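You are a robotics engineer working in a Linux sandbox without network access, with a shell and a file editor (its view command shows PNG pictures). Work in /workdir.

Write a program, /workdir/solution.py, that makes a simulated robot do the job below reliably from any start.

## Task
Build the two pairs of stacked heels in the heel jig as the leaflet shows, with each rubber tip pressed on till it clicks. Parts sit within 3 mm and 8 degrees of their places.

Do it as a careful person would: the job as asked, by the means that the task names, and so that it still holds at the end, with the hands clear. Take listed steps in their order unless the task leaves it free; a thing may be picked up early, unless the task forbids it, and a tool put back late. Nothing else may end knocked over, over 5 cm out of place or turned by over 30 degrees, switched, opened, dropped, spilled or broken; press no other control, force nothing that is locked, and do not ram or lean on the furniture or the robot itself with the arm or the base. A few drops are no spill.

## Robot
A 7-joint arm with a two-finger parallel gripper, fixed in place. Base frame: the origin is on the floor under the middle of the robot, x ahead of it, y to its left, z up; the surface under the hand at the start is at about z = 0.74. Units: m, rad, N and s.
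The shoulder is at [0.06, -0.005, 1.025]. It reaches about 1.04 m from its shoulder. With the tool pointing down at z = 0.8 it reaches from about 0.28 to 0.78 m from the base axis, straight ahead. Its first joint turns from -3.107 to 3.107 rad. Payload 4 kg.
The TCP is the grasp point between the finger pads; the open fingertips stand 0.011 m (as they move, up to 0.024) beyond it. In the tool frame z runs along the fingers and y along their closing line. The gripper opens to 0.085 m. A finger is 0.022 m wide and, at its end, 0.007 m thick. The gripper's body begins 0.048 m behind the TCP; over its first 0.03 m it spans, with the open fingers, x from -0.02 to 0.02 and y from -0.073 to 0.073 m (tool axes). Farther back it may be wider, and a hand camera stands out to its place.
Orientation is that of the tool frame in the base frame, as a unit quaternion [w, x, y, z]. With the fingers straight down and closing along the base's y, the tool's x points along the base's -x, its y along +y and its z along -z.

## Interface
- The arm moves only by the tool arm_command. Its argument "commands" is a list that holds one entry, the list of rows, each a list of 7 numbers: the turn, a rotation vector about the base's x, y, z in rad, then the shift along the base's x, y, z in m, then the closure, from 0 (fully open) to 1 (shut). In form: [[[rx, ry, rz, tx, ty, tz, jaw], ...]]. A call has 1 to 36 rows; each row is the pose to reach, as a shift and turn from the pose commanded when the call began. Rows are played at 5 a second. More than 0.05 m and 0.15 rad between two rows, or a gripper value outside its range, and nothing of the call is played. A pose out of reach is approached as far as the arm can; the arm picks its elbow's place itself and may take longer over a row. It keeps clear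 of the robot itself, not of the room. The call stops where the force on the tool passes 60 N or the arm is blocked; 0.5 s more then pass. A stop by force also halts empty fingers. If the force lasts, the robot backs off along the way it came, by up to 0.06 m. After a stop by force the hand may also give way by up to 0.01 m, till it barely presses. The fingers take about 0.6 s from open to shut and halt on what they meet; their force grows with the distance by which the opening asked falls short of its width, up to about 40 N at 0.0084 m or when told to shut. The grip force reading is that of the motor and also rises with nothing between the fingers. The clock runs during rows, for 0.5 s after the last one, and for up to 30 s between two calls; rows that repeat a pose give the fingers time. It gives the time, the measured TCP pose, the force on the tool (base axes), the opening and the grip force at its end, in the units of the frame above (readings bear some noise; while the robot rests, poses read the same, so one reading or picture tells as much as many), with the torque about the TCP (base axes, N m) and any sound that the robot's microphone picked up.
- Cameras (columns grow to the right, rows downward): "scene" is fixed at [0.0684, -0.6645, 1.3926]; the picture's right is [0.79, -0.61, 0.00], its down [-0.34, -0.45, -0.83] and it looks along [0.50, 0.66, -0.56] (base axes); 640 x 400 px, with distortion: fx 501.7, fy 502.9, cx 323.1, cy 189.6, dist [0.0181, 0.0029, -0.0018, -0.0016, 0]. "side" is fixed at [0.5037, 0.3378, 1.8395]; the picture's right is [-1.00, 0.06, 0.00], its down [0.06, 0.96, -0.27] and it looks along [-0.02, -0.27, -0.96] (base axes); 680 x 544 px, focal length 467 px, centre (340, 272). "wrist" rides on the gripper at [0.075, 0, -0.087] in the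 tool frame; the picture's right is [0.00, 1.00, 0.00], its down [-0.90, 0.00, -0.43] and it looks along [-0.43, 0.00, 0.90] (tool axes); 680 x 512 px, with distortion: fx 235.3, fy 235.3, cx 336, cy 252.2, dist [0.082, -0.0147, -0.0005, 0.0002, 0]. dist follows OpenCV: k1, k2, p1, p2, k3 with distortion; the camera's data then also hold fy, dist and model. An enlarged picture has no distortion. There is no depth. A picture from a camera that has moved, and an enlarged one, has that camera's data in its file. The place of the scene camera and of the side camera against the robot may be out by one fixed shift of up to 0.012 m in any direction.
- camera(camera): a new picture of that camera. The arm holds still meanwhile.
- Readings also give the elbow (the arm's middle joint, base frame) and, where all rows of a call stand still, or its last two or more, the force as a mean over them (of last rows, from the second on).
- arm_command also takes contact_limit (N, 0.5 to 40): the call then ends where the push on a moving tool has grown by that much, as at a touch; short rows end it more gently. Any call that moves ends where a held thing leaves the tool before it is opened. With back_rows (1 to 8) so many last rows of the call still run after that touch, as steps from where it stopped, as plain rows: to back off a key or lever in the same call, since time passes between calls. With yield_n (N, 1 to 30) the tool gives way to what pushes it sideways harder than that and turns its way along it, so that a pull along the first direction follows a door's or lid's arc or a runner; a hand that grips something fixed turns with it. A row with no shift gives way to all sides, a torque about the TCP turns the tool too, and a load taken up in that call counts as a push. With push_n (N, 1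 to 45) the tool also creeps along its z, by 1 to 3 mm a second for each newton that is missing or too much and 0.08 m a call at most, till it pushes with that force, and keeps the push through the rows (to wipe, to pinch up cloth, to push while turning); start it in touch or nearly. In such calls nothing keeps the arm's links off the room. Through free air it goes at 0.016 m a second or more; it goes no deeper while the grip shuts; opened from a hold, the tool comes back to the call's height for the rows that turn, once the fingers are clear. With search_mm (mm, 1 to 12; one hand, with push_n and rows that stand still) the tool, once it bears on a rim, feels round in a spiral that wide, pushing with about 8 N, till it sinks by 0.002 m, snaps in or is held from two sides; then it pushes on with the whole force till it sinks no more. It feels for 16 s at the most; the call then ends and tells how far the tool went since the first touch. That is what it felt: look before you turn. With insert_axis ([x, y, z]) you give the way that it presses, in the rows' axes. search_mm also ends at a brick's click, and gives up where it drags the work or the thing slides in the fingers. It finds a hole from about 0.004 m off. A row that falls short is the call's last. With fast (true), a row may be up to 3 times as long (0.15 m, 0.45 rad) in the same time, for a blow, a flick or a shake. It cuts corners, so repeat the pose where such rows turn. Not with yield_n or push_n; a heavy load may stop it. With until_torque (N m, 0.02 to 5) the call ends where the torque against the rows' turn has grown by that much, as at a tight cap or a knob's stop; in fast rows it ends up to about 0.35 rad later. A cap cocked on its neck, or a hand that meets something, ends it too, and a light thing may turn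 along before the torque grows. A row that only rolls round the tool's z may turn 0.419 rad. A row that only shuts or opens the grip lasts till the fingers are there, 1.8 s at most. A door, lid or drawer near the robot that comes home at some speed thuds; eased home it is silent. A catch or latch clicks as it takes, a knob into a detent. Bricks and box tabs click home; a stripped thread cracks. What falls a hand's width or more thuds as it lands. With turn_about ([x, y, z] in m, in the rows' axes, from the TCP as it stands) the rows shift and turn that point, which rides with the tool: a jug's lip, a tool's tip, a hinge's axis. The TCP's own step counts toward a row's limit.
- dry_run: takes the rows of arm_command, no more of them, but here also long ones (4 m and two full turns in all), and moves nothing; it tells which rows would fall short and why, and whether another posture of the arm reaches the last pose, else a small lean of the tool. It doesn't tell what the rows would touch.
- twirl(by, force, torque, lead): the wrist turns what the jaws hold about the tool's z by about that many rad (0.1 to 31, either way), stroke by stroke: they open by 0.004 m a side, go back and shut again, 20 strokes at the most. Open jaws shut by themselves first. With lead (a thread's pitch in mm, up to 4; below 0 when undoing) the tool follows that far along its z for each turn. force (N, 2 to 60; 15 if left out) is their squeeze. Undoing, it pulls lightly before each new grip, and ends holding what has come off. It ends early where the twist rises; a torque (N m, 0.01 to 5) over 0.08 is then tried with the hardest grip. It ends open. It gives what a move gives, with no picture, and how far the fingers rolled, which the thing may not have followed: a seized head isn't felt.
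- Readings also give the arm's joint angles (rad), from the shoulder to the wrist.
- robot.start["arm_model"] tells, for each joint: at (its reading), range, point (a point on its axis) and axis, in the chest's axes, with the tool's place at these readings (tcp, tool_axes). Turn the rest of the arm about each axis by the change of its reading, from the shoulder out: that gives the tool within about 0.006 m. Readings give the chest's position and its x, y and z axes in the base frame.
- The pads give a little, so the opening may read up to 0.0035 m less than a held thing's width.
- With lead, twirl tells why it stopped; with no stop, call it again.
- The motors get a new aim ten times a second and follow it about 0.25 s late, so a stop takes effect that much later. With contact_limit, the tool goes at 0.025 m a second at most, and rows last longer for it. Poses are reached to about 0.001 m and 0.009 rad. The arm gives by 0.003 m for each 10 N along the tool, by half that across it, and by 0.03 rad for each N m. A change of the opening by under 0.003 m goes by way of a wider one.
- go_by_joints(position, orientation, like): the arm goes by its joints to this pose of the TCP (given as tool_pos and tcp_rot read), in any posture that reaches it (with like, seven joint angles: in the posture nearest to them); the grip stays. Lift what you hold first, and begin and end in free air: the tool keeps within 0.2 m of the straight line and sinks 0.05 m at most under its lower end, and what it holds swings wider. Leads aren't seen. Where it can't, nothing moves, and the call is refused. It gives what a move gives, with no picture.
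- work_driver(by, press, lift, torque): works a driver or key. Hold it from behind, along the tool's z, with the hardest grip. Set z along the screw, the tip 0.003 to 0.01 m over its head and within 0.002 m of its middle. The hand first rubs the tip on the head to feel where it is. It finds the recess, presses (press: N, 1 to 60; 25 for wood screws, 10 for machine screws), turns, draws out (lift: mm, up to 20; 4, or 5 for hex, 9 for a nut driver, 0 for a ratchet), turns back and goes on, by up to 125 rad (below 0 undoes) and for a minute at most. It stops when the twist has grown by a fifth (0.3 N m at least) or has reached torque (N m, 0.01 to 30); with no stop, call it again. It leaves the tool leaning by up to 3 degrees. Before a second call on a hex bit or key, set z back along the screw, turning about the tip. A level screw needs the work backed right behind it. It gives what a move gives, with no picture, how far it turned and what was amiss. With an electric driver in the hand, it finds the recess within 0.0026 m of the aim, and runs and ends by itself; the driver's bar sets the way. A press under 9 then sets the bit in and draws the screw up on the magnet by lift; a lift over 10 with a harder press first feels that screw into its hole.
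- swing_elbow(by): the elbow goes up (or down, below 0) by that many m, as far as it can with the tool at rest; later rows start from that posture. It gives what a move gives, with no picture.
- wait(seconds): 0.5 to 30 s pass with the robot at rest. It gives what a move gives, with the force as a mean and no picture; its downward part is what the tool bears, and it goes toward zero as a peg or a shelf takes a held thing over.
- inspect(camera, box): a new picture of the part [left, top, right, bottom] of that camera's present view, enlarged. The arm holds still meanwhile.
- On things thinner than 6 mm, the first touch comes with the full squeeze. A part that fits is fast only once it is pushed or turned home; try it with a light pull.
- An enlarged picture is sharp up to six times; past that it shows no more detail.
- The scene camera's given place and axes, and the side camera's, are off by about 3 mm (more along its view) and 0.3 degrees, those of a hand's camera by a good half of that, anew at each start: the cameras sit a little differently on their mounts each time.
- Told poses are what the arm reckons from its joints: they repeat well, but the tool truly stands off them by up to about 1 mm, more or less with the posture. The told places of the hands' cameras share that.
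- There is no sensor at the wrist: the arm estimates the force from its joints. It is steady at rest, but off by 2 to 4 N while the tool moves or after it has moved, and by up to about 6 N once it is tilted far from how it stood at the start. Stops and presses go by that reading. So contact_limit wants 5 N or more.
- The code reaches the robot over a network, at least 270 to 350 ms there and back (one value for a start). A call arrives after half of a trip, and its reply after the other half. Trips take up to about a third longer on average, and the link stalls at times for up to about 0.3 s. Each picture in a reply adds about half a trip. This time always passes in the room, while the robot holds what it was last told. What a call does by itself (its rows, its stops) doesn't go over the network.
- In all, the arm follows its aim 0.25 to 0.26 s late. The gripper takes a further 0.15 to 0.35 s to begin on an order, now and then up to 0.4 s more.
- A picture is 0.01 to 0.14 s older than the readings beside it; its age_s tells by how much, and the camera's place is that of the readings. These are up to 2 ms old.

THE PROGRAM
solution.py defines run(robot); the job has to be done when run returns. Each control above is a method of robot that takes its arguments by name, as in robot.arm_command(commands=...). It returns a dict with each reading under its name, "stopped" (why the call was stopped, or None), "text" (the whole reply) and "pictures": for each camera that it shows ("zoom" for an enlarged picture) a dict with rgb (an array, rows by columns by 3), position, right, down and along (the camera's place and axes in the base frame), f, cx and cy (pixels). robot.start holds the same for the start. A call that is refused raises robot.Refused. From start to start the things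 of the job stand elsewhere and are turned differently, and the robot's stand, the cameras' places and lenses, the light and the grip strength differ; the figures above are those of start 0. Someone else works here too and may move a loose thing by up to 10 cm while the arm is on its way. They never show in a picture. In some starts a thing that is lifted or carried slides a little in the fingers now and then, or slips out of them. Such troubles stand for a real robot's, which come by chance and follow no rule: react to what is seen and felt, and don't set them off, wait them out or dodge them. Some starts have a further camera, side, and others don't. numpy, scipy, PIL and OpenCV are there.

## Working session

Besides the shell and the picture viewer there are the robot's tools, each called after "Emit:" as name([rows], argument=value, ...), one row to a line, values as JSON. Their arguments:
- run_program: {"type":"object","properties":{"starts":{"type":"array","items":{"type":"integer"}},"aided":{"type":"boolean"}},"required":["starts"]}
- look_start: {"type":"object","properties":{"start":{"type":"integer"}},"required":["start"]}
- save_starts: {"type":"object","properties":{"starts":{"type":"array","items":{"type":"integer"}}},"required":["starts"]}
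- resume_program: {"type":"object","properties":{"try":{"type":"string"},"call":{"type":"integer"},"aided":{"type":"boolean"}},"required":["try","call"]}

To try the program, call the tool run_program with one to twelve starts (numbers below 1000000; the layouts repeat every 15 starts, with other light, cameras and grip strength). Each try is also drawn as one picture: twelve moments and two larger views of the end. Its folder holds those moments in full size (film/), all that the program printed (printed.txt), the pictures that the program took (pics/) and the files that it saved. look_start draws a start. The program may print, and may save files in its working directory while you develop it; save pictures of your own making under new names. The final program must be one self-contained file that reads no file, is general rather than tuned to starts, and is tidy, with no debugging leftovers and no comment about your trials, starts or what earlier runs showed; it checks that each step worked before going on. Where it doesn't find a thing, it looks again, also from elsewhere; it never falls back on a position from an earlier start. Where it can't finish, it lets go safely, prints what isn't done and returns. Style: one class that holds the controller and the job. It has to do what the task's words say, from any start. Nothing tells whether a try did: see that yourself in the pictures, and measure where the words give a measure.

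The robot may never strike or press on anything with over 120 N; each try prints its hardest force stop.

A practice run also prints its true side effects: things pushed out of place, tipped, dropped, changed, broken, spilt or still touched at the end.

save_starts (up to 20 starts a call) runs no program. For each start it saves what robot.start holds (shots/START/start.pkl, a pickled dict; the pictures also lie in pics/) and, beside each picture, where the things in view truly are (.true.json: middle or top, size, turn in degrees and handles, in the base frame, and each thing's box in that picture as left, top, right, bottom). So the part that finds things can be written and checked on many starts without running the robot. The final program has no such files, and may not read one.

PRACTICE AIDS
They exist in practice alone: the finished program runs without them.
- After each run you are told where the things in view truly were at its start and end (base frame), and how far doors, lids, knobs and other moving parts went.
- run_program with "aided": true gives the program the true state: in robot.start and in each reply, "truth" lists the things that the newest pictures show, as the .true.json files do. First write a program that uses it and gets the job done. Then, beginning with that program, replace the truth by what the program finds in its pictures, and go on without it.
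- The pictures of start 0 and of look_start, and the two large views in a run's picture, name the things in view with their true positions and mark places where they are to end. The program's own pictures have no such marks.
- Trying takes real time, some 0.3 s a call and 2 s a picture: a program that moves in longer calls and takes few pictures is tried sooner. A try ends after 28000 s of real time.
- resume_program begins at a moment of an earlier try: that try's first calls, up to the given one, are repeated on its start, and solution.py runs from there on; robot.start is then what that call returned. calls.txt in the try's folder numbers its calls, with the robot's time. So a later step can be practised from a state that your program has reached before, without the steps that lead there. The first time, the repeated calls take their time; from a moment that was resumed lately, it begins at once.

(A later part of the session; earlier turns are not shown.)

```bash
from data import *; from main import *
np.set_printoptions(precision=3,suppress=True,linewidth=200)
X=pickle.load(open('/tmp/jig.pkl','rb'))
for s in range(15):
    L=log(s)
    st=pickle.load(open(f'/workdir/shots/{s}/start.pkl','rb'))
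    b=HeelBuilder(Record(start=st)); x=X[s]
    b.jig=Record(axes=spin(x[3]),origin=x[:3]); b.mount=x[4:]
    t0=time.time()
    ls=[leaflet_behind(make_view(l['pic'],b.mount),b.jig) for l in L if l['tag']=='leaf']
    b.leaflet=ls[0]
    V=[make_view(l['pic'],b.mount) for l in L if l['tag']=='survey']
    b.front=long_edge(V,b.jig,-0.4,-0.1); b.wall=long_edge(V,b.jig,0.12,0.4)-0.008
    t1=time.time()
    for v in V: b.scan(v)
    t2=time.time()
    T=truth(s); bad=0
    for t in T:
        m=[p for p in b.loose if np.linalg.norm(placed(p,p.form.middle)[:2]-t['centre'][:2])<0.005 and p.colour==t['name'].split()[0]]
        bad+=len(m)!=1
    print(s,b.shoulder,[(local(b.jig,l.origin)[:2],round(np.degrees(heading(l.axes))+90,1),round(l.score,2)) for l in ls],round(b.front,3),round(b.wall,3),len(b.loose),'bad',bad,'t',round(t1-t0,1),round(t2-t1,1))
    out=[]
    for step in STEPS:
        for p in [p for p in b.loose if p.colour in step]:
            g=b.best_grasp(p,True)
            if not g:
                g=b.best_grasp(p,False)
                out.append((p.colour,local(b.jig,p.origin)[:2].round(2).tolist(),g and (round(np.degrees(g.angle)),round(np.degrees(g.tilt)),g.margin)))
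            elif g.margin<0.008: out.append((p.colour,'tight'))
        for i,c in enumerate(step):
            se=b.seat(i); b.stacks[i].append(Record(form=FORMS[c],colour=c,axes=se.axes,origin=se.origin))
        b.loose=[p for p in b.loose if p.colour not in step]
    print('     ',out,round(time.time()-t2,1))
E
python3 /tmp/t5.py
```

```text
907 solution.py
0 [ 0.06  -0.005  1.025] [(array([0.057, 0.079]), np.float64(-2.5), np.float64(0.2))] -0.227 0.202 16 bad 0 t 2.7 11.5
      [('black', [-0.46, -0.05], (90, 10, 0.008)), ('red', [0.36, 0.15], (195, 35, 0.008)), ('grey', [-0.28, 0.08], (270, 10, 0.008)), ('rubber', [0.01, -0.07], (330, 0, 0.008))] 0.5
1 [ 0.063 -0.004  1.025] [(array([-0.009,  0.079]), np.float64(0.8), np.float64(0.26))] -0.228 0.201 16 bad 0 t 2.2 10.0
      [('black', [-0.34, 0.13], (270, 20, 0.008))] 0.2
2 [ 0.059 -0.005  1.025] [(array([-0.006,  0.094]), np.float64(-0.9), np.float64(0.19))] -0.227 0.207 16 bad 0 t 2.0 8.7
      [('red', [-0.42, 0.12], (90, 28, 0.008)), ('red', [0.35, 0.04], (90, 20, 0.008)), ('cream', [0.43, -0.06], (180, 10, 0.008)), ('brown', [0.41, 0.14], (120, 35, 0.008)), ('rubber', 'tight')] 0.2
3 [ 0.057 -0.005  1.025] [(array([-0.   ,  0.085]), np.float64(1.7), np.float64(0.23))] -0.227 0.202 16 bad 0 t 2.0 9.6
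      [('red', [-0.29, 0.11], (330, 20, 0.008)), ('black', [0.29, 0.13], (270, 20, 0.008)), ('grey', [-0.45, -0.05], (270, 10, 0.008))] 0.3
4 [ 0.061 -0.005  1.025] [(array([0.033, 0.07 ]), np.float64(-2.5), np.float64(0.19))] -0.227 0.202 16 bad 0 t 2.0 9.3
      [('red', [-0.26, 0.12], (285, 0, 0.008)), ('red', [0.33, 0.1], (135, 10, 0.008)), ('rubber', [0.23, 0.01], (270, 0, 0.0045))] 0.3
5 [ 0.061 -0.005  1.025] [(array([0.036, 0.067]), np.float64(-2.6), np.float64(0.23))] -0.228 0.202 16 bad 0 t 2.0 9.2
      [('red', [0.48, 0.03], (270, 10, 0.008))] 0.1
6 [ 0.056 -0.003  1.025] [(array([0.054, 0.067]), np.float64(-5.1), np.float64(0.2))] -0.228 0.203 16 bad 0 t 1.9 8.9
      [('brown', [-0.31, 0.14], (180, 28, 0.008))] 0.1
7 [0.065 0.003 1.025] [(array([-0.   ,  0.088]), np.float64(0.7), np.float64(0.23))] -0.228 0.202 16 bad 0 t 1.9 8.0
      [('black', [-0.34, -0.03], (270, 0, 0.008)), ('red', [0.39, 0.11], (0, 10, 0.008)), ('orange', [-0.33, 0.11], (0, 20, 0.008)), ('rubber', [0.29, 0.12], (90, 20, 0.008))] 0.2
8 [ 0.06  -0.006  1.025] [(array([-0.027,  0.061]), np.float64(1.6), np.float64(0.18))] -0.227 0.202 16 bad 0 t 1.7 7.5
      [('black', [-0.32, 0.11], (90, 0, 0.008)), ('black', [0.24, 0.08], (195, 0, 0.008)), ('cream', [0.37, 0.09], (270, 20, 0.008))] 0.2
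9 [ 0.06  -0.005  1.025] [(array([0.045, 0.076]), np.float64(-0.0), np.float64(0.23))] -0.228 0.202 16 bad 0 t 1.5 7.1
      [('red', [-0.45, -0.05], (90, 20, 0.008)), ('black', [0.32, 0.11], (90, 42, 0.008)), ('cream', [-0.4, 0.11], (180, 35, 0.008)), ('rubber', [-0.14, -0.08], (90, 0, 0.008))] 0.2
10 [ 0.065 -0.003  1.025] [(array([-0.021,  0.067]), np.float64(1.8), np.float64(0.25))] -0.228 0.202 16 bad 0 t 1.4 6.8
      [('black', [0.26, 0.08], (270, 0, 0.008)), ('cream', [-0.3, 0.15], (75, 42, 0.008)), ('brown', [0.41, 0.06], (180, 10, 0.008))] 0.2
11 [ 0.06  -0.005  1.025] [(array([-0.018,  0.07 ]), np.float64(1.8), np.float64(0.17))] -0.227 0.202 16 bad 0 t 1.4 4.3
      [('red', [0.37, 0.1], (0, 20, 0.008)), ('black', [0.44, 0.0], (90, 10, 0.008)), ('grey', [-0.33, 0.13], (270, 20, 0.008)), ('brown', [-0.47, -0.01], (90, 10, 0.008)), ('grey', [0.25, 0.16], (285, 49, 0.008))] 0.3
12 [ 0.061 -0.005  1.025] [(array([0.033, 0.076]), np.float64(-0.1), np.float64(0.2))] -0.228 0.204 16 bad 0 t 1.5 8.3
      [('red', [-0.29, 0.14], (90, 35, 0.008)), ('red', [0.26, 0.02], (270, 10, 0.008)), ('cream', [0.32, 0.12], (180, 20, 0.008))] 0.2
13 [ 0.057 -0.004  1.025] [(array([0.024, 0.064]), np.float64(0.2), np.float64(0.23))] -0.227 0.203 16 bad 0 t 1.5 6.9
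      [('red', [0.44, 0.09], (90, 20, 0.008)), ('cream', [-0.05, -0.07], (75, 0, 0.008)), ('grey', [0.3, 0.13], (270, 20, 0.008))] 0.2
14 [ 0.062 -0.005  1.025] [(array([0.   , 0.091]), np.float64(1.0), np.float64(0.2))] -0.228 0.203 16 bad 0 t 1.5 10.9
      [('orange', [0.27, 0.14], (150, 28, 0.008)), ('grey', [-0.21, 0.04], (75, 10, 0.008))] 0.5
```

Emit:
run_program(starts=[0,1,2,3], aided=true)

```text
start 0: the program ran to its end; ended at 224 s after 105 calls; force stops 0; side effects: none; picture: runs/008_start0/film.png
truly, at the start (base frame, m): red heel core middle [0.483, 0.289, 0.767], turned 153.0 degrees; cream heel lift middle [0.499, 0.2, 0.744], turned -90.0 degrees; brown heel lift middle [0.479, 0.017, 0.744], turned -33.0 degrees; red heel core middle [0.782, -0.341, 0.767], turned 163.0 degrees; cream heel lift middle [0.451, -0.068, 0.744], turned -25.0 degrees; brown heel lift middle [0.543, 0.104, 0.744], turned -150.0 degrees; black heel core middle [0.597, -0.264, 0.767], turned -99.0 degrees; orange heel lift middle [0.468, 0.11, 0.744], turned -175.0 degrees; grey heel lift middle [0.505, -0.312, 0.744], turned 74.0 degrees; black heel core middle [0.583, 0.468, 0.767], turned -87.0 degrees; orange heel lift middle [0.5, -0.156, 0.744], turned 127.0 degrees; grey heel lift middle [0.718, 0.283, 0.744], turned 43.0 degrees; rubber heel tip middle [0.625, 0.345, 0.744], turned -130.0 degrees; rubber heel tip middle [0.554, -0.383, 0.744], turned -14.0 degrees; rubber heel tip middle [0.491, 0.431, 0.744], turned 2.0 degrees; rubber heel tip middle [0.563, 0.002, 0.744], turned 35.0 degrees
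truly, at the end (base frame, m): red heel core middle [0.63, 0.136, 0.779], turned -90.0 degrees; cream heel lift middle [0.499, 0.2, 0.744], turned -90.0 degrees; brown heel lift middle [0.479, 0.017, 0.744], turned -33.0 degrees; red heel core middle [0.782, -0.341, 0.767], turned 163.0 degrees; cream heel lift middle [0.451, -0.068, 0.744], turned -25.0 degrees; brown heel lift middle [0.543, 0.104, 0.744], turned -150.0 degrees; black heel core middle [0.63, -0.031, 0.779], turned -90.0 degrees; orange heel lift middle [0.468, 0.11, 0.744], turned -175.0 degrees; grey heel lift middle [0.505, -0.312, 0.744], turned 74.0 degrees; black heel core middle [0.63, -0.115, 0.779], turned -90.0 degrees; orange heel lift middle [0.5, -0.156, 0.744], turned 127.0 degrees; grey heel lift middle [0.718, 0.283, 0.744], turned 43.0 degrees; rubber heel tip middle [0.625, 0.345, 0.744], turned -130.0 degrees; rubber heel tip middle [0.554, -0.383, 0.744], turned -14.0 degrees; rubber heel tip middle [0.491, 0.431, 0.744], turned 2.0 degrees; rubber heel tip middle [0.547, -0.054, 0.744], turned 40.0 degrees
Setback: there is no clear way for the hand
Setback: there is no clear way for the hand
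Setback: there is no clear way for the hand
Setback: there is no clear way for the hand
Setback: there is no clear way for the hand
Setback: there is no clear way for the hand
ile "solution.py", line 530, in travel
    self.move(*poses, step=0.03 if self.held else 0.04)
    ~~~~~~~~~^^^^^^^^^^^^^^^^^^^^^^^^^^^^^^^^^^^^^^^^^^
  File "solution.py", line 449, in move
    raise RuntimeError(stopped or "the arm fell short of a pose")
RuntimeError: the arm fell short of a pose

start 1: the program ran to its end; ended at 573 s after 278 calls; force stops 0; side effects: none; picture: runs/008_start1/film.png
truly, at the start (base frame, m): red heel core middle [0.603, 0.311, 0.767], turned -84.0 degrees; cream heel lift middle [0.447, 0.27, 0.744], turned -136.0 degrees; brown heel lift middle [0.502, -0.162, 0.744], turned -2.0 degrees; red heel core middle [0.539, -0.247, 0.767], turned 87.0 degrees; cream heel lift middle [0.523, -0.382, 0.744], turned 180.0 degrees; brown heel lift middle [0.597, 0.398, 0.744], turned 55.0 degrees; black heel core middle [0.649, -0.256, 0.767], turned -55.0 degrees; orange heel lift middle [0.426, 0.473, 0.744], turned 162.0 degrees; grey heel lift middle [0.447, -0.32, 0.744], turned -5.0 degrees; black heel core middle [0.718, 0.403, 0.767], turned 131.0 degrees; orange heel lift middle [0.465, -0.074, 0.744], turned -73.0 degrees; grey heel lift middle [0.503, 0.351, 0.744], turned -89.0 degrees; rubber heel tip middle [0.519, 0.52, 0.744], turned -12.0 degrees; rubber heel tip middle [0.386, -0.07, 0.744], turned -51.0 degrees; rubber heel tip middle [0.436, 0.177, 0.744], turned -71.0 degrees; rubber heel tip middle [0.415, 0.01, 0.744], turned -124.0 degrees
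truly, at the end (base frame, m): red heel core middle [0.58, 0.103, 0.779], turned -90.0 degrees; cream heel lift middle [0.582, 0.186, 0.788], turned -90.0 degrees; brown heel lift middle [0.583, 0.186, 0.797], turned -90.0 degrees; red heel core middle [0.58, 0.186, 0.779], turned -90.0 degrees; cream heel lift middle [0.581, 0.103, 0.788], turned -90.0 degrees; brown heel lift middle [0.581, 0.103, 0.797], turned -90.0 degrees; black heel core middle [0.581, 0.018, 0.779], turned -90.0 degrees; orange heel lift middle [0.582, -0.067, 0.788], turned -90.0 degrees; grey heel lift middle [0.582, -0.066, 0.797], turned -90.0 degrees; black heel core middle [0.58, -0.066, 0.779], turned -90.0 degrees; orange heel lift middle [0.582, 0.018, 0.788], turned -90.0 degrees; grey heel lift middle [0.582, 0.018, 0.797], turned -89.0 degrees; rubber heel tip middle [0.582, -0.066, 0.807], turned -90.0 degrees; rubber heel tip middle [0.583, 0.018, 0.807], turned -90.0 degrees; rubber heel tip middle [0.582, 0.103, 0.807], turned -90.0 degrees; rubber heel tip middle [0.582, 0.186, 0.807], turned -90.0 degrees
Setback: the part is not where it was

start 2: the program ran to its end; ended at 440 s after 209 calls; force stops 0; side effects: none; picture: runs/008_start2/film.png
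truly, at the start (base frame, m): red heel core middle [0.8, 0.377, 0.767], turned -52.0 degrees; cream heel lift middle [0.502, -0.046, 0.744], turned 179.0 degrees; brown heel lift middle [0.821, -0.442, 0.744], turned -165.0 degrees; red heel core middle [0.717, -0.386, 0.767], turned -99.0 degrees; cream heel lift middle [0.621, -0.465, 0.744], turned 144.0 degrees; brown heel lift middle [0.655, 0.233, 0.744], turned 30.0 degrees; black heel core middle [0.519, -0.278, 0.767], turned -108.0 degrees; orange heel lift middle [0.514, 0.349, 0.744], turned -47.0 degrees; grey heel lift middle [0.597, -0.385, 0.744], turned 69.0 degrees; black heel core middle [0.621, 0.361, 0.767], turned 174.0 degrees; orange heel lift middle [0.518, -0.485, 0.744], turned 39.0 degrees; grey heel lift middle [0.512, 0.227, 0.744], turned 74.0 degrees; rubber heel tip middle [0.56, 0.153, 0.744], turned -179.0 degrees; rubber heel tip middle [0.617, -0.282, 0.744], turned 116.0 degrees; rubber heel tip middle [0.572, -0.079, 0.744], turned -126.0 degrees; rubber heel tip middle [0.693, -0.273, 0.744], turned 34.0 degrees
truly, at the end (base frame, m): red heel core middle [0.68, 0.002, 0.779], turned -90.0 degrees; cream heel lift middle [0.682, 0.087, 0.788], turned -90.0 degrees; brown heel lift middle [0.821, -0.442, 0.744], turned -165.0 degrees; red heel core middle [0.681, 0.086, 0.779], turned -90.0 degrees; cream heel lift middle [0.621, -0.465, 0.744], turned 144.0 degrees; brown heel lift middle [0.655, 0.233, 0.744], turned 30.0 degrees; black heel core middle [0.68, -0.082, 0.779], turned -90.0 degrees; orange heel lift middle [0.682, -0.081, 0.788], turned -90.0 degrees; grey heel lift middle [0.597, -0.385, 0.744], turned 69.0 degrees; black heel core middle [0.68,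 -0.166, 0.779], turned -90.0 degrees; orange heel lift middle [0.682, -0.166, 0.788], turned -90.0 degrees; grey heel lift middle [0.512, 0.227, 0.744], turned 74.0 degrees; rubber heel tip middle [0.56, 0.153, 0.744], turned -179.0 degrees; rubber heel tip middle [0.617, -0.282, 0.744], turned 116.0 degrees; rubber heel tip middle [0.572, -0.079, 0.744], turned -126.0 degrees; rubber heel tip middle [0.693, -0.273, 0.744], turned 34.0 degrees
Setback: the part is not where it was
Setback: the part is not where it was
Setback: the part is not where it was
Setback: the part is not where it was
Setback: the part is not where it was
Setback: the part is not where it was
Setback: the part is not where it was
Setback: the part is not where it was
Setback: the part is not where it was
~~~~~~~~~^^^^^^
  File "solution.py", line 795, in do_one
    self.pick(grasp)
    ~~~~~~~~~^^^^^^^
  File "solution.py", line 884, in g
    r = f(self, *a, **k)
  File "solution.py", line 682, in pick
    raise RuntimeError("the part is not where it was")
RuntimeError: the part is not where it was

start 3: the program ran to its end; ended at 644 s after 311 calls; force stops 0; side effects: none; picture: runs/008_start3/film.png
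truly, at the start (base frame, m): red heel core middle [0.641, 0.392, 0.767], turned -9.0 degrees; cream heel lift middle [0.546, 0.352, 0.744], turned 114.0 degrees; brown heel lift middle [0.428, 0.07, 0.744], turned 23.0 degrees; red heel core middle [0.542, -0.252, 0.767], turned 108.0 degrees; cream heel lift middle [0.437, -0.142, 0.744], turned 107.0 degrees; brown heel lift middle [0.4, 0.54, 0.744], turned -5.0 degrees; black heel core middle [0.664, -0.179, 0.767], turned 153.0 degrees; orange heel lift middle [0.454, 0.361, 0.744], turned 6.0 degrees; grey heel lift middle [0.378, -0.288, 0.744], turned 117.0 degrees; black heel core middle [0.555, 0.44, 0.767], turned -100.0 degrees; orange heel lift middle [0.359, -0.129, 0.744], turned -75.0 degrees; grey heel lift middle [0.483, 0.563, 0.744], turned 86.0 degrees; rubber heel tip middle [0.386, 0.175, 0.744], turned 31.0 degrees; rubber heel tip middle [0.416, -0.025, 0.744], turned -110.0 degrees; rubber heel tip middle [0.454, 0.451, 0.744], turned 38.0 degrees; rubber heel tip middle [0.571, -0.173, 0.744], turned -178.0 degrees
truly, at the end (base frame, m): red heel core middle [0.53, 0.153, 0.779], turned -90.0 degrees; cream heel lift middle [0.532, 0.236, 0.788], turned -90.0 degrees; brown heel lift middle [0.531, 0.237, 0.797], turned -90.0 degrees; red heel core middle [0.53, 0.237, 0.779], turned -90.0 degrees; cream heel lift middle [0.532, 0.152, 0.788], turned -90.0 degrees; brown heel lift middle [0.532, 0.152, 0.797], turned -90.0 degrees; black heel core middle [0.53, -0.015, 0.779], turned -90.0 degrees; orange heel lift middle [0.531, 0.068, 0.788], turned -90.0 degrees; grey heel lift middle [0.532, 0.067, 0.797], turned -90.0 degrees; black heel core middle [0.53, 0.068, 0.779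], turned -90.0 degrees; orange heel lift middle [0.532, -0.015, 0.788], turned -91.0 degrees; grey heel lift middle [0.532, -0.016, 0.797], turned -90.0 degrees; rubber heel tip middle [0.532, 0.153, 0.807], turned -90.0 degrees; rubber heel tip middle [0.532, 0.237, 0.807], turned -89.0 degrees; rubber heel tip middle [0.532, 0.068, 0.807], turned -91.0 degrees; rubber heel tip middle [0.532, -0.015, 0.807], turned -90.0 degrees
Setback: the part is not where it was
Setback: stopped in row 11: the held thing left the tool; the commanded pose is now the measured one
Setback: stopped in row 23: the held thing left the tool; the commanded pose is now the measured one
```

```bash
cd /workdir; ls runs/008_start3; grep -v '^#' runs/008_start0/log.txt | cut -c1-230 | sed -n '1,12p;38,200p' | grep -v scan | head -90
```

```text
calls.txt
film
film.png
log.txt
pics
pics.pkl
printed.txt
solution.py
>> find_jig
>> take_posture [0.46 0.   1.1 ] 0 0.5
<< take_posture cpu 0.0 None
   rims [ 5.0183 -1.3827  1.83   -0.7564] 0.94
<< find_jig cpu 2.1 ('[ [0.635  0.0106 0.7418] yaw -90.0 z [0. 0.] sc 0.00 sh 0.00]', '[ [ 0.711  -0.0464  0.7418] yaw -92.6 z [0. 0.] sc 0.23 sh 0.00]')
>> calibrate
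   rims [-1.6829 -1.251  -2.4575 -0.4163] 1.0
   rims [ 0.7095  0.6109 -0.6343  0.7759] 1.0
   rims [ 0.0052  0.0015 -0.     -0.0102] 0.99
<< calibrate cpu 0.5 ('[ [0.6341 0.01   0.74  ] yaw -90.0 z [0. 0.] sc 0.00 sh 0.00]', array([ 0.1028,  1.3398, -0.8951, -0.421 , -0.1762, -0.9289]))
>> survey
   [rubber [ 0.5545 -0.3821  0.74  ] yaw -14.2 z [-0. -0.] sc 0.85 sh 0.69]
>> pick grasp[[black [ 0.6011 -0.2641  0.74  ] yaw -98.9 z [-0. -0.] sc 0.88 sh 0.96] ang 0 tilt 0 m 0.008 w 0.0525 pose [ 0.5979 -0.2636  0.7764 -1.7266  0.      0.    ]]
<< pick cpu 1.0 [black [-0.     -0.0033  0.0367] yaw 0.0 z [-0.0013  0.0015] sc 0.00 sh 0.00]
>> fit 2
>> check_hold rec
<< check_hold cpu 0.1 ('[ [ 0.6335 -0.0321  0.7704] yaw -89.9 z [ 0.0027 -0.0025] sc 0.00 sh 0.77]', 'in hand', '[black [-0.0003 -0.0031  0.037 ] yaw -0.4 z [ 0.0025 -0.0027] sc 0.00 sh 0.00]')
   rims [-0.0479  0.204   0.      0.    ] 0.99
>> release [ [ 0.634  -0.0321  0.752 ] yaw -90.0 z [0. 0.] sc 0.00 sh 0.00]
<< release cpu 0.0 [black [ 0.634  -0.0321  0.752 ] yaw -90.0 z [0. 0.] sc 0.00 sh 0.00]
<< fit cpu 0.2 None
>> pick grasp[[red [0.481 0.286 0.74 ] yaw 153.4 z [0. 0.] sc 0.70 sh 0.87] ang 180 tilt 0 m 0.008 w 0.0525 pose [ 0.4825  0.2889  0.7764 -0.464   0.      0.    ]]
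<< pick cpu 0.7 [red [0.     0.0033 0.0368] yaw -179.8 z [ 0. -0.] sc 0.00 sh 0.00]
>> fit 0
>> check_hold rec
<< check_hold cpu 0.1 ('[ [0.6343 0.1356 0.7703] yaw -90.7 z [0.0072 0.0045] sc 0.00 sh 0.88]', 'in hand', '[red [-0.0001  0.0037  0.0376] yaw -179.6 z [0.0017 0.0044] sc 0.00 sh 0.00]')
   rims [ 0.105  -0.3308  0.     -0.    ] 0.91
>> release [ [0.6341 0.1363 0.752 ] yaw -90.0 z [0. 0.] sc 0.00 sh 0.00]
<< release cpu 0.0 [red [0.6341 0.1363 0.752 ] yaw -90.0 z [0. 0.] sc 0.00 sh 0.00]
<< fit cpu 0.2 None
>> pick grasp[[black [0.5872 0.4683 0.74  ] yaw -86.2 z [ 0. -0.] sc 0.69 sh 0.86] ang 90 tilt 10 m 0.008 w 0.0505 pose [0.5927 0.4686 0.7783 0.0656 0.     0.1745]]
<< pick cpu 0.6 [black [-0.0126 -0.      0.0367] yaw 90.1 z [0.1753 0.0011] sc 0.00 sh 0.00]
>> set_aside
>> release [ [0.5462 0.37   0.74  ] yaw -52.4 z [0. 0.] sc 0.00 sh 0.00]
<< release cpu 0.0 [black [0.5462 0.37   0.74  ] yaw -52.4 z [0. 0.] sc 0.00 sh 0.00]
<< set_aside cpu 0.2 None
>> pick grasp[[black [0.5462 0.37   0.74  ] yaw -52.4 z [0. 0.] sc 0.00 sh 0.00] ang 180 tilt 0 m 0.008 w 0.0525 pose [0.5436 0.368  0.7764 2.2272 0.     0.    ]]
<< pick cpu 0.9 [black [-0.0004  0.0033  0.0364] yaw -179.9 z [-0.0001  0.0045] sc 0.00 sh 0.00]
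>> fit 3
>> check_hold rec
<< check_hold cpu 0.1 ('[ [ 0.6337 -0.1166  0.7704] yaw -90.8 z [0.0057 0.0027] sc 0.00 sh 0.84]', 'in hand', '[black [-0.0011  0.0034  0.037 ] yaw -179.2 z [0.0041 0.01  ] sc 0.00 sh 0.00]')
   rims [0.0234 0.3187 0.     0.    ] 0.97
>> release [ [ 0.634  -0.1163  0.752 ] yaw -90.0 z [0. 0.] sc 0.00 sh 0.00]
<< release cpu 0.0 [black [ 0.634  -0.1163  0.752 ] yaw -90.0 z [0. 0.] sc 0.00 sh 0.00]
<< fit cpu 0.3 None
>> pick grasp[[red [ 0.7809 -0.3447  0.74  ] yaw 163.2 z [-0.  0.] sc 0.80 sh 0.94] ang 195 tilt 35 m 0.008 w 0.0570 pose [ 0.7854 -0.3441  0.7782 -0.0306  0.      0.6109]]
PRINT Setback: there is no clear way for the hand
>> recover
<< recover cpu 2.4 None
>> pick grasp[[red [ 0.7809 -0.3447  0.74  ] yaw 163.2 z [-0.  0.] sc 0.80 sh 0.94] ang 195 tilt 35 m 0.008 w 0.0570 pose [ 0.7854 -0.3441  0.7782 -0.0306  0.      0.6109]]
PRINT Setback: there is no clear way for the hand
>> recover
<< recover cpu 2.0 None
>> pick grasp[[red [ 0.7809 -0.3447  0.74  ] yaw 163.2 z [-0.  0.] sc 0.80 sh 0.94] ang 195 tilt 35 m 0.008 w 0.0570 pose [ 0.7854 -0.3441  0.7782 -0.0306  0.      0.6109]]
PRINT Setback: there is no clear way for the hand
>> recover
<< recover cpu 1.7 None
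>> pick grasp[[red [ 0.7809 -0.3447  0.74  ] yaw 163.2 z [-0.  0.] sc 0.80 sh 0.94] ang 195 tilt 35 m 0.008 w 0.0570 pose [ 0.7854 -0.3441  0.7782 -0.0306  0.      0.6109]]
PRINT Setback: there is no clear way for the hand
>> recover
<< recover cpu 2.1 None
>> pick grasp[[red [ 0.7809 -0.3447  0.74  ] yaw 163.2 z [-0.  0.] sc 0.80 sh 0.94] ang 195 tilt 35 m 0.008 w 0.0570 pose [ 0.7854 -0.3441  0.7782 -0.0306  0.      0.6109]]
PRINT Setback: there is no clear way for the hand
>> recover
<< recover cpu 1.4 None
>> pick grasp[[red [ 0.7809 -0.3447  0.74  ] yaw 163.2 z [-0.  0.] sc 0.80 sh 0.94] ang 195 tilt 35 m 0.008 w 0.0570 pose [ 0.7854 -0.3441  0.7782 -0.0306  0.      0.6109]]
PRINT Setback: there is no clear way for the hand
>> recover
Traceback (most recent call last):
  File "solution.py", line 822, in build
    self.do_one(step)
    ~~~~~~~~~~~^^^^^^
  File "solution.py", line 795, in do_one
    self.pick(grasp)
    ~~~~~~~~~^^^^^^^
  File "solution.py", line 884, in g
    r = f(self, *a, **k)
  File "solution.py", line 675, in pick
    self.travel(grasp.hover, grasp.opening)
    ~~~~~~~~~~~^^^^^^^^^^^^^^^^^^^^^^^^^^^^
  File "solution.py", line 526, in travel
    raise RuntimeError("there is no clear way for the hand")
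RuntimeError: there is no clear way for the hand

During handling of the above exception, another exception occurred:

Traceback (most recent call last):
  File "solution.py", line 902, in run
    job.build()
    ~~~~~~~~~^^
```

```bash
cd /workdir; grep -n -B12 -A14 'left the tool' runs/008_start3/log.txt | cut -c1-260 | head -80
```

```text
229-<< fit cpu 0.2 None
230->> pick grasp[[orange [0.4535 0.3634 0.7398] yaw 6.4 z [0. 0.] sc 0.83 sh 0.96] ang 0 tilt 0 m 0.008 w 0.0485 pose [0.4538 0.361  0.7627 0.1124 0.     0.    ]]
231-#121 t=267.1 arm_command (2, [0.0, -0.0, -0.0, 0.0, 0.0, 0.0, 0.2441]) {} p [0.5322, 0.2356, 0.8659] F [-0.2, 0.1, 0.8] w 0.0647 0.0 q [0.51, 0.69, 0.07, 1.46, -0.04, 1.0, -2.0]  
232-#122 t=271.7 arm_command (19, [0.0131, 0.0075, 1.6804, -0.0784, 0.1254, -0.0632, 0.2425]) {} p [0.4541, 0.3611, 0.8026] F [-0.9, 0.1, -0.2] w 0.0647 0.0 q [0.55, 0.83, -0.33, 1.49, 0.31, 0.88, -0.88]  
233-#123 t=271.7 picture 25
234->> scan rec
235-<< scan cpu 0.5 11
236-#124 t=274.0 arm_command (2, [0.002, 0.0001, 0.0028, -0.0005, -0.0, -0.0246, 0.2425]) {} p [0.4532, 0.3613, 0.7781] F [-0.7, -0.5, 1.5] w 0.0647 0.1 q [0.56, 0.86, -0.31, 1.51, 0.33, 0.82, -0.89]  
237-#125 t=275.6 arm_command (4, [0.002, 0.0001, 0.0028, 0.0004, -0.0002, -0.0154, 0.2425]) {'contact_limit': 7} p [0.4538, 0.3605, 0.7626] F [-0.1, 0.0, -0.5] w 0.0647 0.1 q [0.56, 0.89, -0.3, 1.52, 0.34, 0.79, -0.88]  
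238-#126 t=278.0 arm_command (3, [0.0, -0.0, -0.0, 0.0, 0.0, 0.0, 1.0]) {} p [0.454, 0.3605, 0.763] F [-0.4, -0.6, -0.3] w 0.0479 34.9 q [0.56, 0.89, -0.3, 1.52, 0.34, 0.79, -0.88]  
239-<< pick cpu 0.5 [orange [-0.0003 -0.0025  0.0232] yaw 0.3 z [-0.0001  0.002 ] sc 0.00 sh 0.00]
240->> fit 2
241:#127 t=281.0 arm_command (23, [0.0, 0.0, -1.6815, 0.0287, -0.2931, 0.079, 1.0]) {} p [0.4342, 0.2471, 0.785] F [-1.0, 1.3, 0.3] w 0.0 26.3 q [0.47, 0.69, -0.16, 1.84, 0.17, 0.61, -1.27]  STOP stopped in row 11: the held thing left the tool; the commanded p
242:PRINT Setback: stopped in row 11: the held thing left the tool; the commanded pose is now the measured one
243->> recover
244-#128 t=282.4 arm_command (3, [-0.0, 0.0, -0.0, 0.0, 0.0, 0.0698, 1.0]) {} p [0.4337, 0.2473, 0.855] F [-1.3, -0.7, -0.2] w 0.0 26.6 q [0.45, 0.56, -0.18, 1.78, 0.13, 0.8, -1.24]  
245-#129 t=284.6 arm_command (3, [-0.0, -0.0, 0.0, 0.0, 0.0, 0.0, 0.0]) {} p [0.4336, 0.2473, 0.8546] F [-1.3, -0.8, -0.1] w 0.0851 0.1 q [0.45, 0.56, -0.18, 1.78, 0.13, 0.8, -1.24]  
246-#130 t=287.9 arm_command (12, [-0.0061, -0.1059, 1.128, -0.0542, -0.0368, 0.1312, 0.0]) {} p [0.3805, 0.211, 0.9867] F [-0.5, 0.1, 0.0] w 0.0851 0.1 q [0.16, 0.21, -0.5, 1.86, 0.13, 1.0, -0.12]  
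247-#131 t=287.9 picture 26
248->> scan rec
249-<< scan cpu 1.4 11
250-<< recover cpu 1.5 None
251->> pick grasp[[orange [0.4323 0.349  0.7398] yaw 2.4 z [-0.  0.] sc 0.79 sh 0.98] ang 0 tilt 0 m 0.008 w 0.0485 pose [0.4324 0.3465 0.7627 0.0423 0.     0.    ]]
252-#132 t=291.2 arm_command (2, [-0.0, 0.0, 0.0, 0.0, 0.0, 0.0, 0.0]) {} p [0.3797, 0.2108, 0.9862] F [-0.7, -0.1, 0.0] w 0.0848 0.1 q [0.16, 0.21, -0.5, 1.86, 0.13, 1.0, -0.12]  
253-#133 t=294.6 arm_command (11, [-0.0324, 0.0966, -0.5463, 0.0527, 0.1357, -0.1835, 0.2425]) {} p [0.4325, 0.3464, 0.8021] F [-0.6, -0.3, -0.7] w 0.0647 0.0 q [0.63, 0.76, -0.19, 1.6, 0.19, 0.8, -0.86]  
254-#134 t=294.6 picture 27
255->> scan rec
256-<< scan cpu 0.3 11
--
418-<< set_aside cpu 0.1 None
419->> pick grasp[[grey [0.4308 0.5448 0.7398] yaw 145.8 z [0. 0.] sc 0.00 sh 0.00] ang 180 tilt 0 m 0.008 w 0.0465 pose [ 0.432   0.5464  0.763  -0.5967  0.      0.    ]]
420-#226 t=479.1 arm_command (3, [0.0, -0.0, 0.0, 0.0, 0.0, 0.0498, 0.2958]) {} p [0.428, 0.541, 0.8542] F [-0.1, -0.2, 0.4] w 0.0599 0.1 q [0.87, 0.88, -0.22, 1.16, 0.22, 0.95, -0.14]  
421-#227 t=483.7 arm_command (19, [-0.0325, 0.1891, -1.5655, 0.004, 0.0054, -0.0512, 0.2661]) {} p [0.4324, 0.5462, 0.8031] F [1.1, -0.6, -1.2] w 0.0624 0.1 q [1.02, 1.06, 0.12, 0.89, -0.12, 1.19, -1.51]  
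422-#228 t=483.7 picture 40
423->> scan rec
424-<< scan cpu 0.6 5
425-#229 t=485.9 arm_command (2, [-0.0019, 0.0006, -0.0034, -0.0001, 0.0001, -0.0248, 0.2661]) {} p [0.4322, 0.5459, 0.7784] F [0.1, -1.3, -1.1] w 0.0624 0.0 q [1.02, 1.1, 0.12, 0.89, -0.12, 1.16, -1.51]  
426-#230 t=487.6 arm_command (4, [0.0051, -0.0037, 0.0068, 0.0001, 0.0004, -0.0154, 0.2661]) {'contact_limit': 7} p [0.4324, 0.5471, 0.7632] F [-0.2, -0.7, 0.3] w 0.0624 0.0 q [1.02, 1.11, 0.12, 0.92, -0.12, 1.12, -1.5]  
427-#231 t=489.4 arm_command (3, [-0.0, 0.0, 0.0, 0.0, 0.0, 0.0, 1.0]) {} p [0.4324, 0.5471, 0.7631] F [-0.1, -1.2, 0.6] w 0.0459 34.7 q [1.02, 1.11, 0.12, 0.91, -0.12, 1.12, -1.5]  
428-<< pick cpu 0.6 [grey [0.0004 0.002  0.0233] yaw -179.9 z [ 0.0007 -0.0044] sc 0.00 sh 0.00]
429->> fit 3
430:#232 t=495.0 arm_command (23, [-0.0, 0.0, 2.1671, 0.0015, -0.5641, 0.0504, 1.0]) {} p [0.4332, -0.0175, 0.789] F [-0.2, -0.4, -0.6] w 0.0 28.2 q [-0.43, 0.66, -0.54, 2.07, 0.6, 0.58, 1.05]  STOP stopped in row 23: the held thing left the tool; the commande
431:PRINT Setback: stopped in row 23: the held thing left the tool; the commanded pose is now the measured one
432->> recover
433-#233 t=496.4 arm_command (3, [-0.0, -0.0, -0.0, 0.0, 0.0, 0.0658, 1.0]) {} p [0.4328, -0.0177, 0.8546] F [-0.1, -0.7, 0.4] w 0.0 27.8 q [-0.53, 0.53, -0.66, 2.01, 0.46, 0.76, 1.17]  
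434-#234 t=498.7 arm_command (3, [-0.0, -0.0, -0.0, 0.0, 0.0, 0.0, 0.0]) {} p [0.4327, -0.0176, 0.8544] F [-0.1, -0.7, 0.0] w 0.0851 0.1 q [-0.53, 0.53, -0.66, 2.01, 0.46, 0.76, 1.17]  
435-#235 t=502.7 arm_command (16, [0.0712, -0.0821, -1.6105, -0.0654, 0.0023, 0.1314, 0.0]) {} p [0.3676, -0.0151, 0.9863] F [-0.6, -1.9, -0.3] w 0.0851 0.2 q [-0.53, 0.02, -0.47, 2.06, 0.0, 0.96, 0.02]  
436-#236 t=502.7 picture 41
437->> scan rec
438-<< scan cpu 1.1 5
439-<< recover cpu 1.1 None
440->> pick grasp[[grey [0.4374 0.083  0.7398] yaw -117.6 z [-0. -0.] sc 0.79 sh 0.70] ang 180 tilt 0 m 0.008 w 0.0465 pose [0.4356 0.084  0.763  1.0891 0.     0.    ]]
441-#237 t=505.6 arm_command (2, [-0.0, 0.0, 0.0, 0.0, 0.0, 0.0, 0.0]) {} p [0.3677, -0.0152, 0.9861] F [-0.9, -1.8, -0.4] w 0.0851 0.1 q [-0.53, 0.02, -0.47, 2.06, 0.0, 0.97, 0.02]  
442-#238 t=510.0 arm_command (15, [-0.0539, 0.0931, 1.1221, 0.0679, 0.0992, -0.1831, 0.2661]) {} p [0.4347, 0.0844, 0.8028] F [-0.5, -0.6, 0.7] w 0.0619 0.1 q [-0.16, 0.63, -0.53, 2.03, 0.54, 0.63, 0.34]  
443-#239 t=510.0 picture 42
444->> scan rec
445-<< scan cpu 0.6 5
```

```bash
cd /workdir; grep -h "contact_limit': \(9\|16\)" runs/008_start1/log.txt runs/008_start3/log.txt | sed -E 's/arm_command//; s/contact_limit/cl/; s/the commanded.*//' | cut -c1-250 | awk '{$2="";print}' | sed -E 's/\[[^]]*, ([-0-9.]+), 1.0\]\)/\1/' | head -44; grep -h "check_hold cpu" runs/008_start1/log.txt runs/008_start3/log.txt | sed -E "s/.*sh (0\.[0-9]+|1\.00)\]', 'in hand', '/\1 /; s/sc 0.00.*//"
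```

```text
#43  (4, -0.0127 {'cl': 9} p [0.5802, 0.1874, 0.788] F [-0.8, -2.4, 6.3] w 0.0532 33.9 q [-0.1, 1.05, -0.9, 1.42, 0.88, 1.1, 0.61]
#56  (4, -0.0131 {'cl': 9} p [0.5808, 0.1026, 0.7883] F [-4.1, -1.1, 7.7] w 0.0532 33.7 q [-0.28, 1.02, -0.9, 1.51, 0.88, 1.05, 0.73]
#71  (4, -0.0126 {'cl': 9} p [0.5808, 0.0184, 0.7883] F [-3.1, -2.7, 6.1] w 0.0532 33.5 q [-0.06, 0.8, -0.16, 1.57, 0.17, 0.78, -1.74]
#97  (4, -0.0128 {'cl': 9} p [0.5807, -0.0656, 0.7881] F [-4.0, 0.2, 0.3] w 0.0532 33.8 q [-0.17, 0.8, -0.08, 1.55, 0.09, 0.79, -1.53] STOP stopped in row 4: the force on the tool changed by
#110  (8, -0.0294 {'cl': 9} p [0.5822, 0.0176, 0.8064] F [-3.4, 0.3, 6.4] w 0.0483 33.5 q [0.01, 0.77, -0.04, 1.55, 0.06, 0.83, -1.65]
#124  (8, -0.0288 {'cl': 9} p [0.5817, 0.1857, 0.8062] F [-1.5, -1.5, 4.9] w 0.0481 33.7 q [-0.08, 0.99, -0.82, 1.4, 0.75, 1.08, 0.71]
#138  (8, -0.0296 {'cl': 9} p [0.5815, -0.0648, 0.8062] F [-2.5, -1.1, 7.1] w 0.0483 33.4 q [-0.6, 0.98, -0.89, 1.5, 0.82, 1.08, 1.08]
#159  (8, -0.0284 {'cl': 9} p [0.5814, 0.1017, 0.8059] F [-4.0, -1.4, 7.1] w 0.0483 34.3 q [-0.28, 0.98, -0.88, 1.5, 0.81, 1.05, 0.78]
#173  (6, -0.0203 {'cl': 9} p [0.5815, 0.0182, 0.8158] F [-1.6, -3.3, 5.0] w 0.0459 33.0 q [-0.45, 0.94, -0.89, 1.54, 0.81, 1.04, 0.94]
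#187  (6, -0.0205 {'cl': 9} p [0.5828, 0.1857, 0.8158] F [-4.6, -0.7, 6.9] w 0.0464 33.7 q [0.34, 0.8, 0.0, 1.42, -0.01, 0.91, -1.9]
#202  (6, -0.0204 {'cl': 9} p [0.5819, 0.1028, 0.8162] F [-3.3, -1.7, 6.5] w 0.0459 34.0 q [0.28, 0.76, 0.14, 1.52, -0.12, 0.86, -1.67]
#215  (5, -0.0195 {'cl': 9} p [0.5821, -0.0649, 0.8158] F [-1.4, 0.0, 5.8] w 0.0459 33.8 q [0.06, 0.76, 0.29, 1.55, -0.25, 0.86, -1.25]
#229  (3, -0.011 {'cl': 9} p [0.5824, 0.1865, 0.8249] F [-2.5, -2.7, -0.4] w 0.0443 33.9 q [0.1, 0.86, -0.45, 1.38, 0.41, 1.01, 0.93] HEARD snap STOP stopped in row 3: the force on the tool c
#230  (6, -0.02 {'cl': 16} p [0.5823, 0.1864, 0.825] F [-4.1, -1.4, -0.7] w 0.0443 33.2 q [0.11, 0.85, -0.45, 1.38, 0.41, 1.0, 0.92] STOP stopped in row 4: the force on the tool changed by as much as was aske
#243  (3, -0.0112 {'cl': 9} p [0.5821, 0.1025, 0.825] F [-1.9, -3.6, 0.2] w 0.0448 34.1 q [-0.08, 0.81, -0.46, 1.49, 0.39, 0.94, 1.08] HEARD snap STOP stopped in row 3: the force on the too
#244  (6, -0.02 {'cl': 16} p [0.5822, 0.1029, 0.8247] F [-3.4, -3.9, -0.3] w 0.0448 33.6 q [-0.09, 0.81, -0.47, 1.49, 0.39, 0.94, 1.09] STOP stopped in row 4: the force on the tool changed by as much as was
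#258  (3, -0.0109 {'cl': 9} p [0.5826, 0.0189, 0.8256] F [-6.9, -1.2, 7.3] w 0.0443 33.4 q [0.3, 0.76, 0.42, 1.55, -0.35, 0.91, -1.34] HEARD snap
#259  (6, -0.02 {'cl': 16} p [0.5826, 0.0191, 0.8254] F [-2.3, -1.4, -0.8] w 0.0443 33.4 q [0.3, 0.76, 0.43, 1.55, -0.34, 0.91, -1.34] STOP stopped in row 5: the force on the tool changed by as much as was
#273  (3, -0.0108 {'cl': 9} p [0.5821, -0.0659, 0.8264] F [-3.9, -0.1, -0.1] w 0.0443 33.9 q [0.12, 0.76, 0.41, 1.54, -0.35, 0.9, -1.16] HEARD snap STOP stopped in row 3: the force on the tool
#274  (6, -0.02 {'cl': 16} p [0.5823, -0.0661, 0.8263] F [-3.0, -1.7, 0.5] w 0.0443 33.4 q [0.12, 0.76, 0.41, 1.54, -0.35, 0.91, -1.16] STOP stopped in row 5: the force on the tool changed by as much as was
#43  (4, -0.0128 {'cl': 9} p [0.5308, 0.2364, 0.788] F [-1.6, 0.1, 8.2] w 0.0532 34.6 q [0.03, 0.97, -0.79, 1.52, 0.78, 0.99, 0.51]
#57  (4, -0.013 {'cl': 9} p [0.5309, 0.0677, 0.7885] F [-1.9, -1.2, 7.5] w 0.0532 34.3 q [-0.35, 0.9, -0.82, 1.73, 0.83, 0.88, 0.74]
#78  (4, -0.0127 {'cl': 9} p [0.5311, -0.0156, 0.7889] F [-2.2, -0.5, 1.5] w 0.0532 34.9 q [-0.56, 0.93, -0.89, 1.74, 0.89, 0.93, 0.86] STOP stopped in row 4: the force on the tool changed by
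#103  (4, -0.0127 {'cl': 9} p [0.5299, 0.1518, 0.7915] F [-1.5, -0.4, 1.4] w 0.0524 32.1 q [0.26, 0.75, -0.06, 1.66, 0.05, 0.74, -1.96] STOP stopped in row 4: the force on the tool changed by as
#118  (8, -0.0294 {'cl': 9} p [0.5326, 0.2354, 0.8062] F [-1.0, -0.7, 1.9] w 0.0484 34.6 q [0.5, 0.78, 0.06, 1.52, -0.04, 0.86, -2.0] STOP stopped in row 8: the force on the tool changed by as mu
#143  (8, -0.0284 {'cl': 9} p [0.5322, 0.0682, 0.8081] F [-1.5, -0.5, 6.6] w 0.0479 34.4 q [0.31, 0.7, 0.26, 1.7, -0.21, 0.8, -1.54]
#157  (8, -0.0284 {'cl': 9} p [0.5326, 0.1518, 0.8067] F [-1.1, -0.3, 0.9] w 0.0484 34.8 q [-0.07, 0.81, -0.6, 1.64, 0.54, 0.85, 0.84] STOP stopped in row 8: the force on the tool changed by a
#171  (8, -0.0291 {'cl': 9} p [0.5327, -0.0164, 0.807] F [-1.5, 0.5, 5.8] w 0.0479 34.7 q [0.14, 0.69, 0.26, 1.74, -0.22, 0.75, -1.35]
#185  (6, -0.0201 {'cl': 9} p [0.5331, 0.2368, 0.817] F [-1.4, -0.2, 6.4] w 0.0459 33.5 q [0.7, 0.8, 0.42, 1.5, -0.38, 0.95, -1.74]
#199  (5, -0.0198 {'cl': 9} p [0.5335, 0.1504, 0.8168] F [-2.4, -0.6, 6.1] w 0.0459 33.6 q [0.58, 0.74, 0.44, 1.63, -0.39, 0.88, -1.56]
#213  (6, -0.0201 {'cl': 9} p [0.5325, 0.0677, 0.8163] F [-0.8, -1.0, 6.0] w 0.0459 34.2 q [-0.14, 0.72, -0.42, 1.71, 0.35, 0.78, 1.15]
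#247  (5, -0.02 {'cl': 9} p [0.5329, -0.0157, 0.8161] F [0.2, -1.0, 1.6] w 0.0465 34.6 q [-0.47, 0.8, -0.7, 1.7, 0.64, 0.89, 1.07] STOP stopped in row 5: the force on the tool changed by as much
#260  (3, -0.0107 {'cl': 9} p [0.5324, 0.2358, 0.8256] F [-1.7, -1.0, 8.5] w 0.0445 35.0 q [0.08, 0.85, -0.66, 1.51, 0.58, 0.97, 0.68] HEARD snap
#261  (6, -0.02 {'cl': 16} p [0.532, 0.2359, 0.8256] F [-0.8, -0.2, 1.0] w 0.0445 34.8 q [0.08, 0.85, -0.66, 1.51, 0.57, 0.97, 0.68] STOP stopped in row 5: the force on the tool changed by as much as was ask
#275  (3, -0.0114 {'cl': 9} p [0.5324, 0.1535, 0.8264] F [-0.9, 0.4, 8.5] w 0.0445 34.1 q [0.48, 0.7, 0.26, 1.64, -0.21, 0.84, -1.71] HEARD snap
#276  (6, -0.02 {'cl': 16} p [0.5324, 0.1533, 0.8262] F [-1.6, 0.3, 1.0] w 0.0445 34.7 q [0.48, 0.7, 0.26, 1.64, -0.21, 0.84, -1.7] STOP stopped in row 4: the force on the tool changed by as much as was as
#291  (3, -0.0104 {'cl': 9} p [0.5324, 0.0682, 0.8255] F [-1.1, 0.0, 5.0] w 0.0445 34.1 q [0.36, 0.66, 0.32, 1.72, -0.25, 0.79, -1.51] HEARD snap
#292  (6, -0.02 {'cl': 16} p [0.5319, 0.0683, 0.8258] F [-0.8, 0.0, 1.2] w 0.0445 34.8 q [0.36, 0.66, 0.32, 1.72, -0.26, 0.8, -1.51] STOP stopped in row 4: the force on the tool changed by as much as was ask
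#306  (3, -0.0107 {'cl': 9} p [0.5322, -0.0157, 0.8259] F [-0.3, -1.6, 6.0] w 0.0445 34.8 q [-0.39, 0.72, -0.53, 1.71, 0.44, 0.83, 1.25] HEARD snap
#307  (6, -0.02 {'cl': 16} p [0.5319, -0.0159, 0.826] F [-0.7, -2.5, 2.8] w 0.0445 35.1 q [-0.39, 0.72, -0.53, 1.71, 0.44, 0.83, 1.25] STOP stopped in row 4: the force on the tool changed by as much as was
0.88 [red [-0.0009  0.0034  0.0363] yaw 179.7 z [0.     0.0055] 
0.94 [red [-0.0004  0.0029  0.037 ] yaw -179.8 z [-0.0006  0.009 ] 
0.84 [black [ 0.0002 -0.0026  0.0368] yaw -0.1 z [ 0.0044 -0.0081] 
0.84 [black [-0.0001 -0.0028  0.0367] yaw -0.2 z [ 0.0078 -0.0021] 
0.89 [orange [-0.0001 -0.0016  0.0231] yaw 0.3 z [0.0151 0.0034] 
0.89 [cream [-0.0002  0.0021  0.0229] yaw -179.9 z [ 0.0198 -0.0048] 
0.94 [orange [-0.0005  0.002   0.023 ] yaw 179.9 z [ 0.009  -0.0151] 
0.92 [cream [-0.0004  0.0022  0.0225] yaw 180.0 z [0.0158 0.0019] 
0.94 [grey [-0.0008  0.0018  0.0243] yaw -179.5 z [0.0173 0.0098] 
0.93 [brown [ 0.0003 -0.0013  0.0228] yaw -0.2 z [-0.0149 -0.0054] 
0.91 [brown [-0.0001 -0.0009  0.0237] yaw 0.0 z [ 0.0042 -0.0128] 
0.96 [grey [ 0.0004 -0.0014  0.0237] yaw -0.2 z [ 0.0191 -0.0083] 
0.59 [rubber [0.0002 0.001  0.0226] yaw 180.0 z [-0.0091 -0.0026] 
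0.61 [rubber [-0.0015  0.0011  0.0228] yaw -179.9 z [0.0274 0.0019] 
0.68 [rubber [-0.0002 -0.0009  0.0242] yaw -0.4 z [ 0.0273 -0.0076] 
0.67 [rubber [-0.0005 -0.0009  0.0243] yaw 0.1 z [ 0.0095 -0.0154] 
0.92 [red [-0.0002  0.0034  0.0363] yaw 179.9 z [0.0003 0.0007] 
0.84 [black [-0.      0.0032  0.0367] yaw 180.0 z [0.0051 0.0056] 
0.86 [black [-0.0008  0.003   0.0372] yaw 180.0 z [0.0026 0.005 ] 
0.73 [red [-0.     -0.0033  0.0378] yaw -2.4 z [-0.0025  0.0036] 
0.91 [cream [-0.0006 -0.0017  0.0231] yaw -0.1 z [0.0167 0.0058] 
0.93 [orange [-0.0005 -0.0024  0.0247] yaw -0.2 z [0.0217 0.0259] 
0.89 [cream [-0.0007  0.0021  0.0225] yaw -179.6 z [ 0.0273 -0.0069] 
0.90 [orange [-0.0011 -0.0023  0.0239] yaw -0.1 z [0.0109 0.0086] 
0.93 [brown [ 0.0006 -0.0013  0.0244] yaw 0.1 z [0.0023 0.0255] 
0.91 [brown [-0.0014 -0.0014  0.0245] yaw -0.1 z [0.0045 0.0224] 
0.92 [grey [-0.0012  0.0016  0.0241] yaw -179.4 z [0.0266 0.0026] 
0.93 [grey [-0.001   0.0016  0.0236] yaw -179.3 z [-0.0026 -0.0008] 
0.59 [rubber [-0.0002  0.0017  0.0235] yaw -179.7 z [0.0211 0.0072] 
0.67 [rubber [ 0.0006 -0.0014  0.0247] yaw -0.2 z [ 0.0163 -0.0029] 
0.66 [rubber [-0.     -0.0008  0.0243] yaw -0.5 z [ 0.0202 -0.0087] 
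0.69 [rubber [-0.0011  0.0013  0.0245] yaw -179.1 z [0.025  0.0037] 
```

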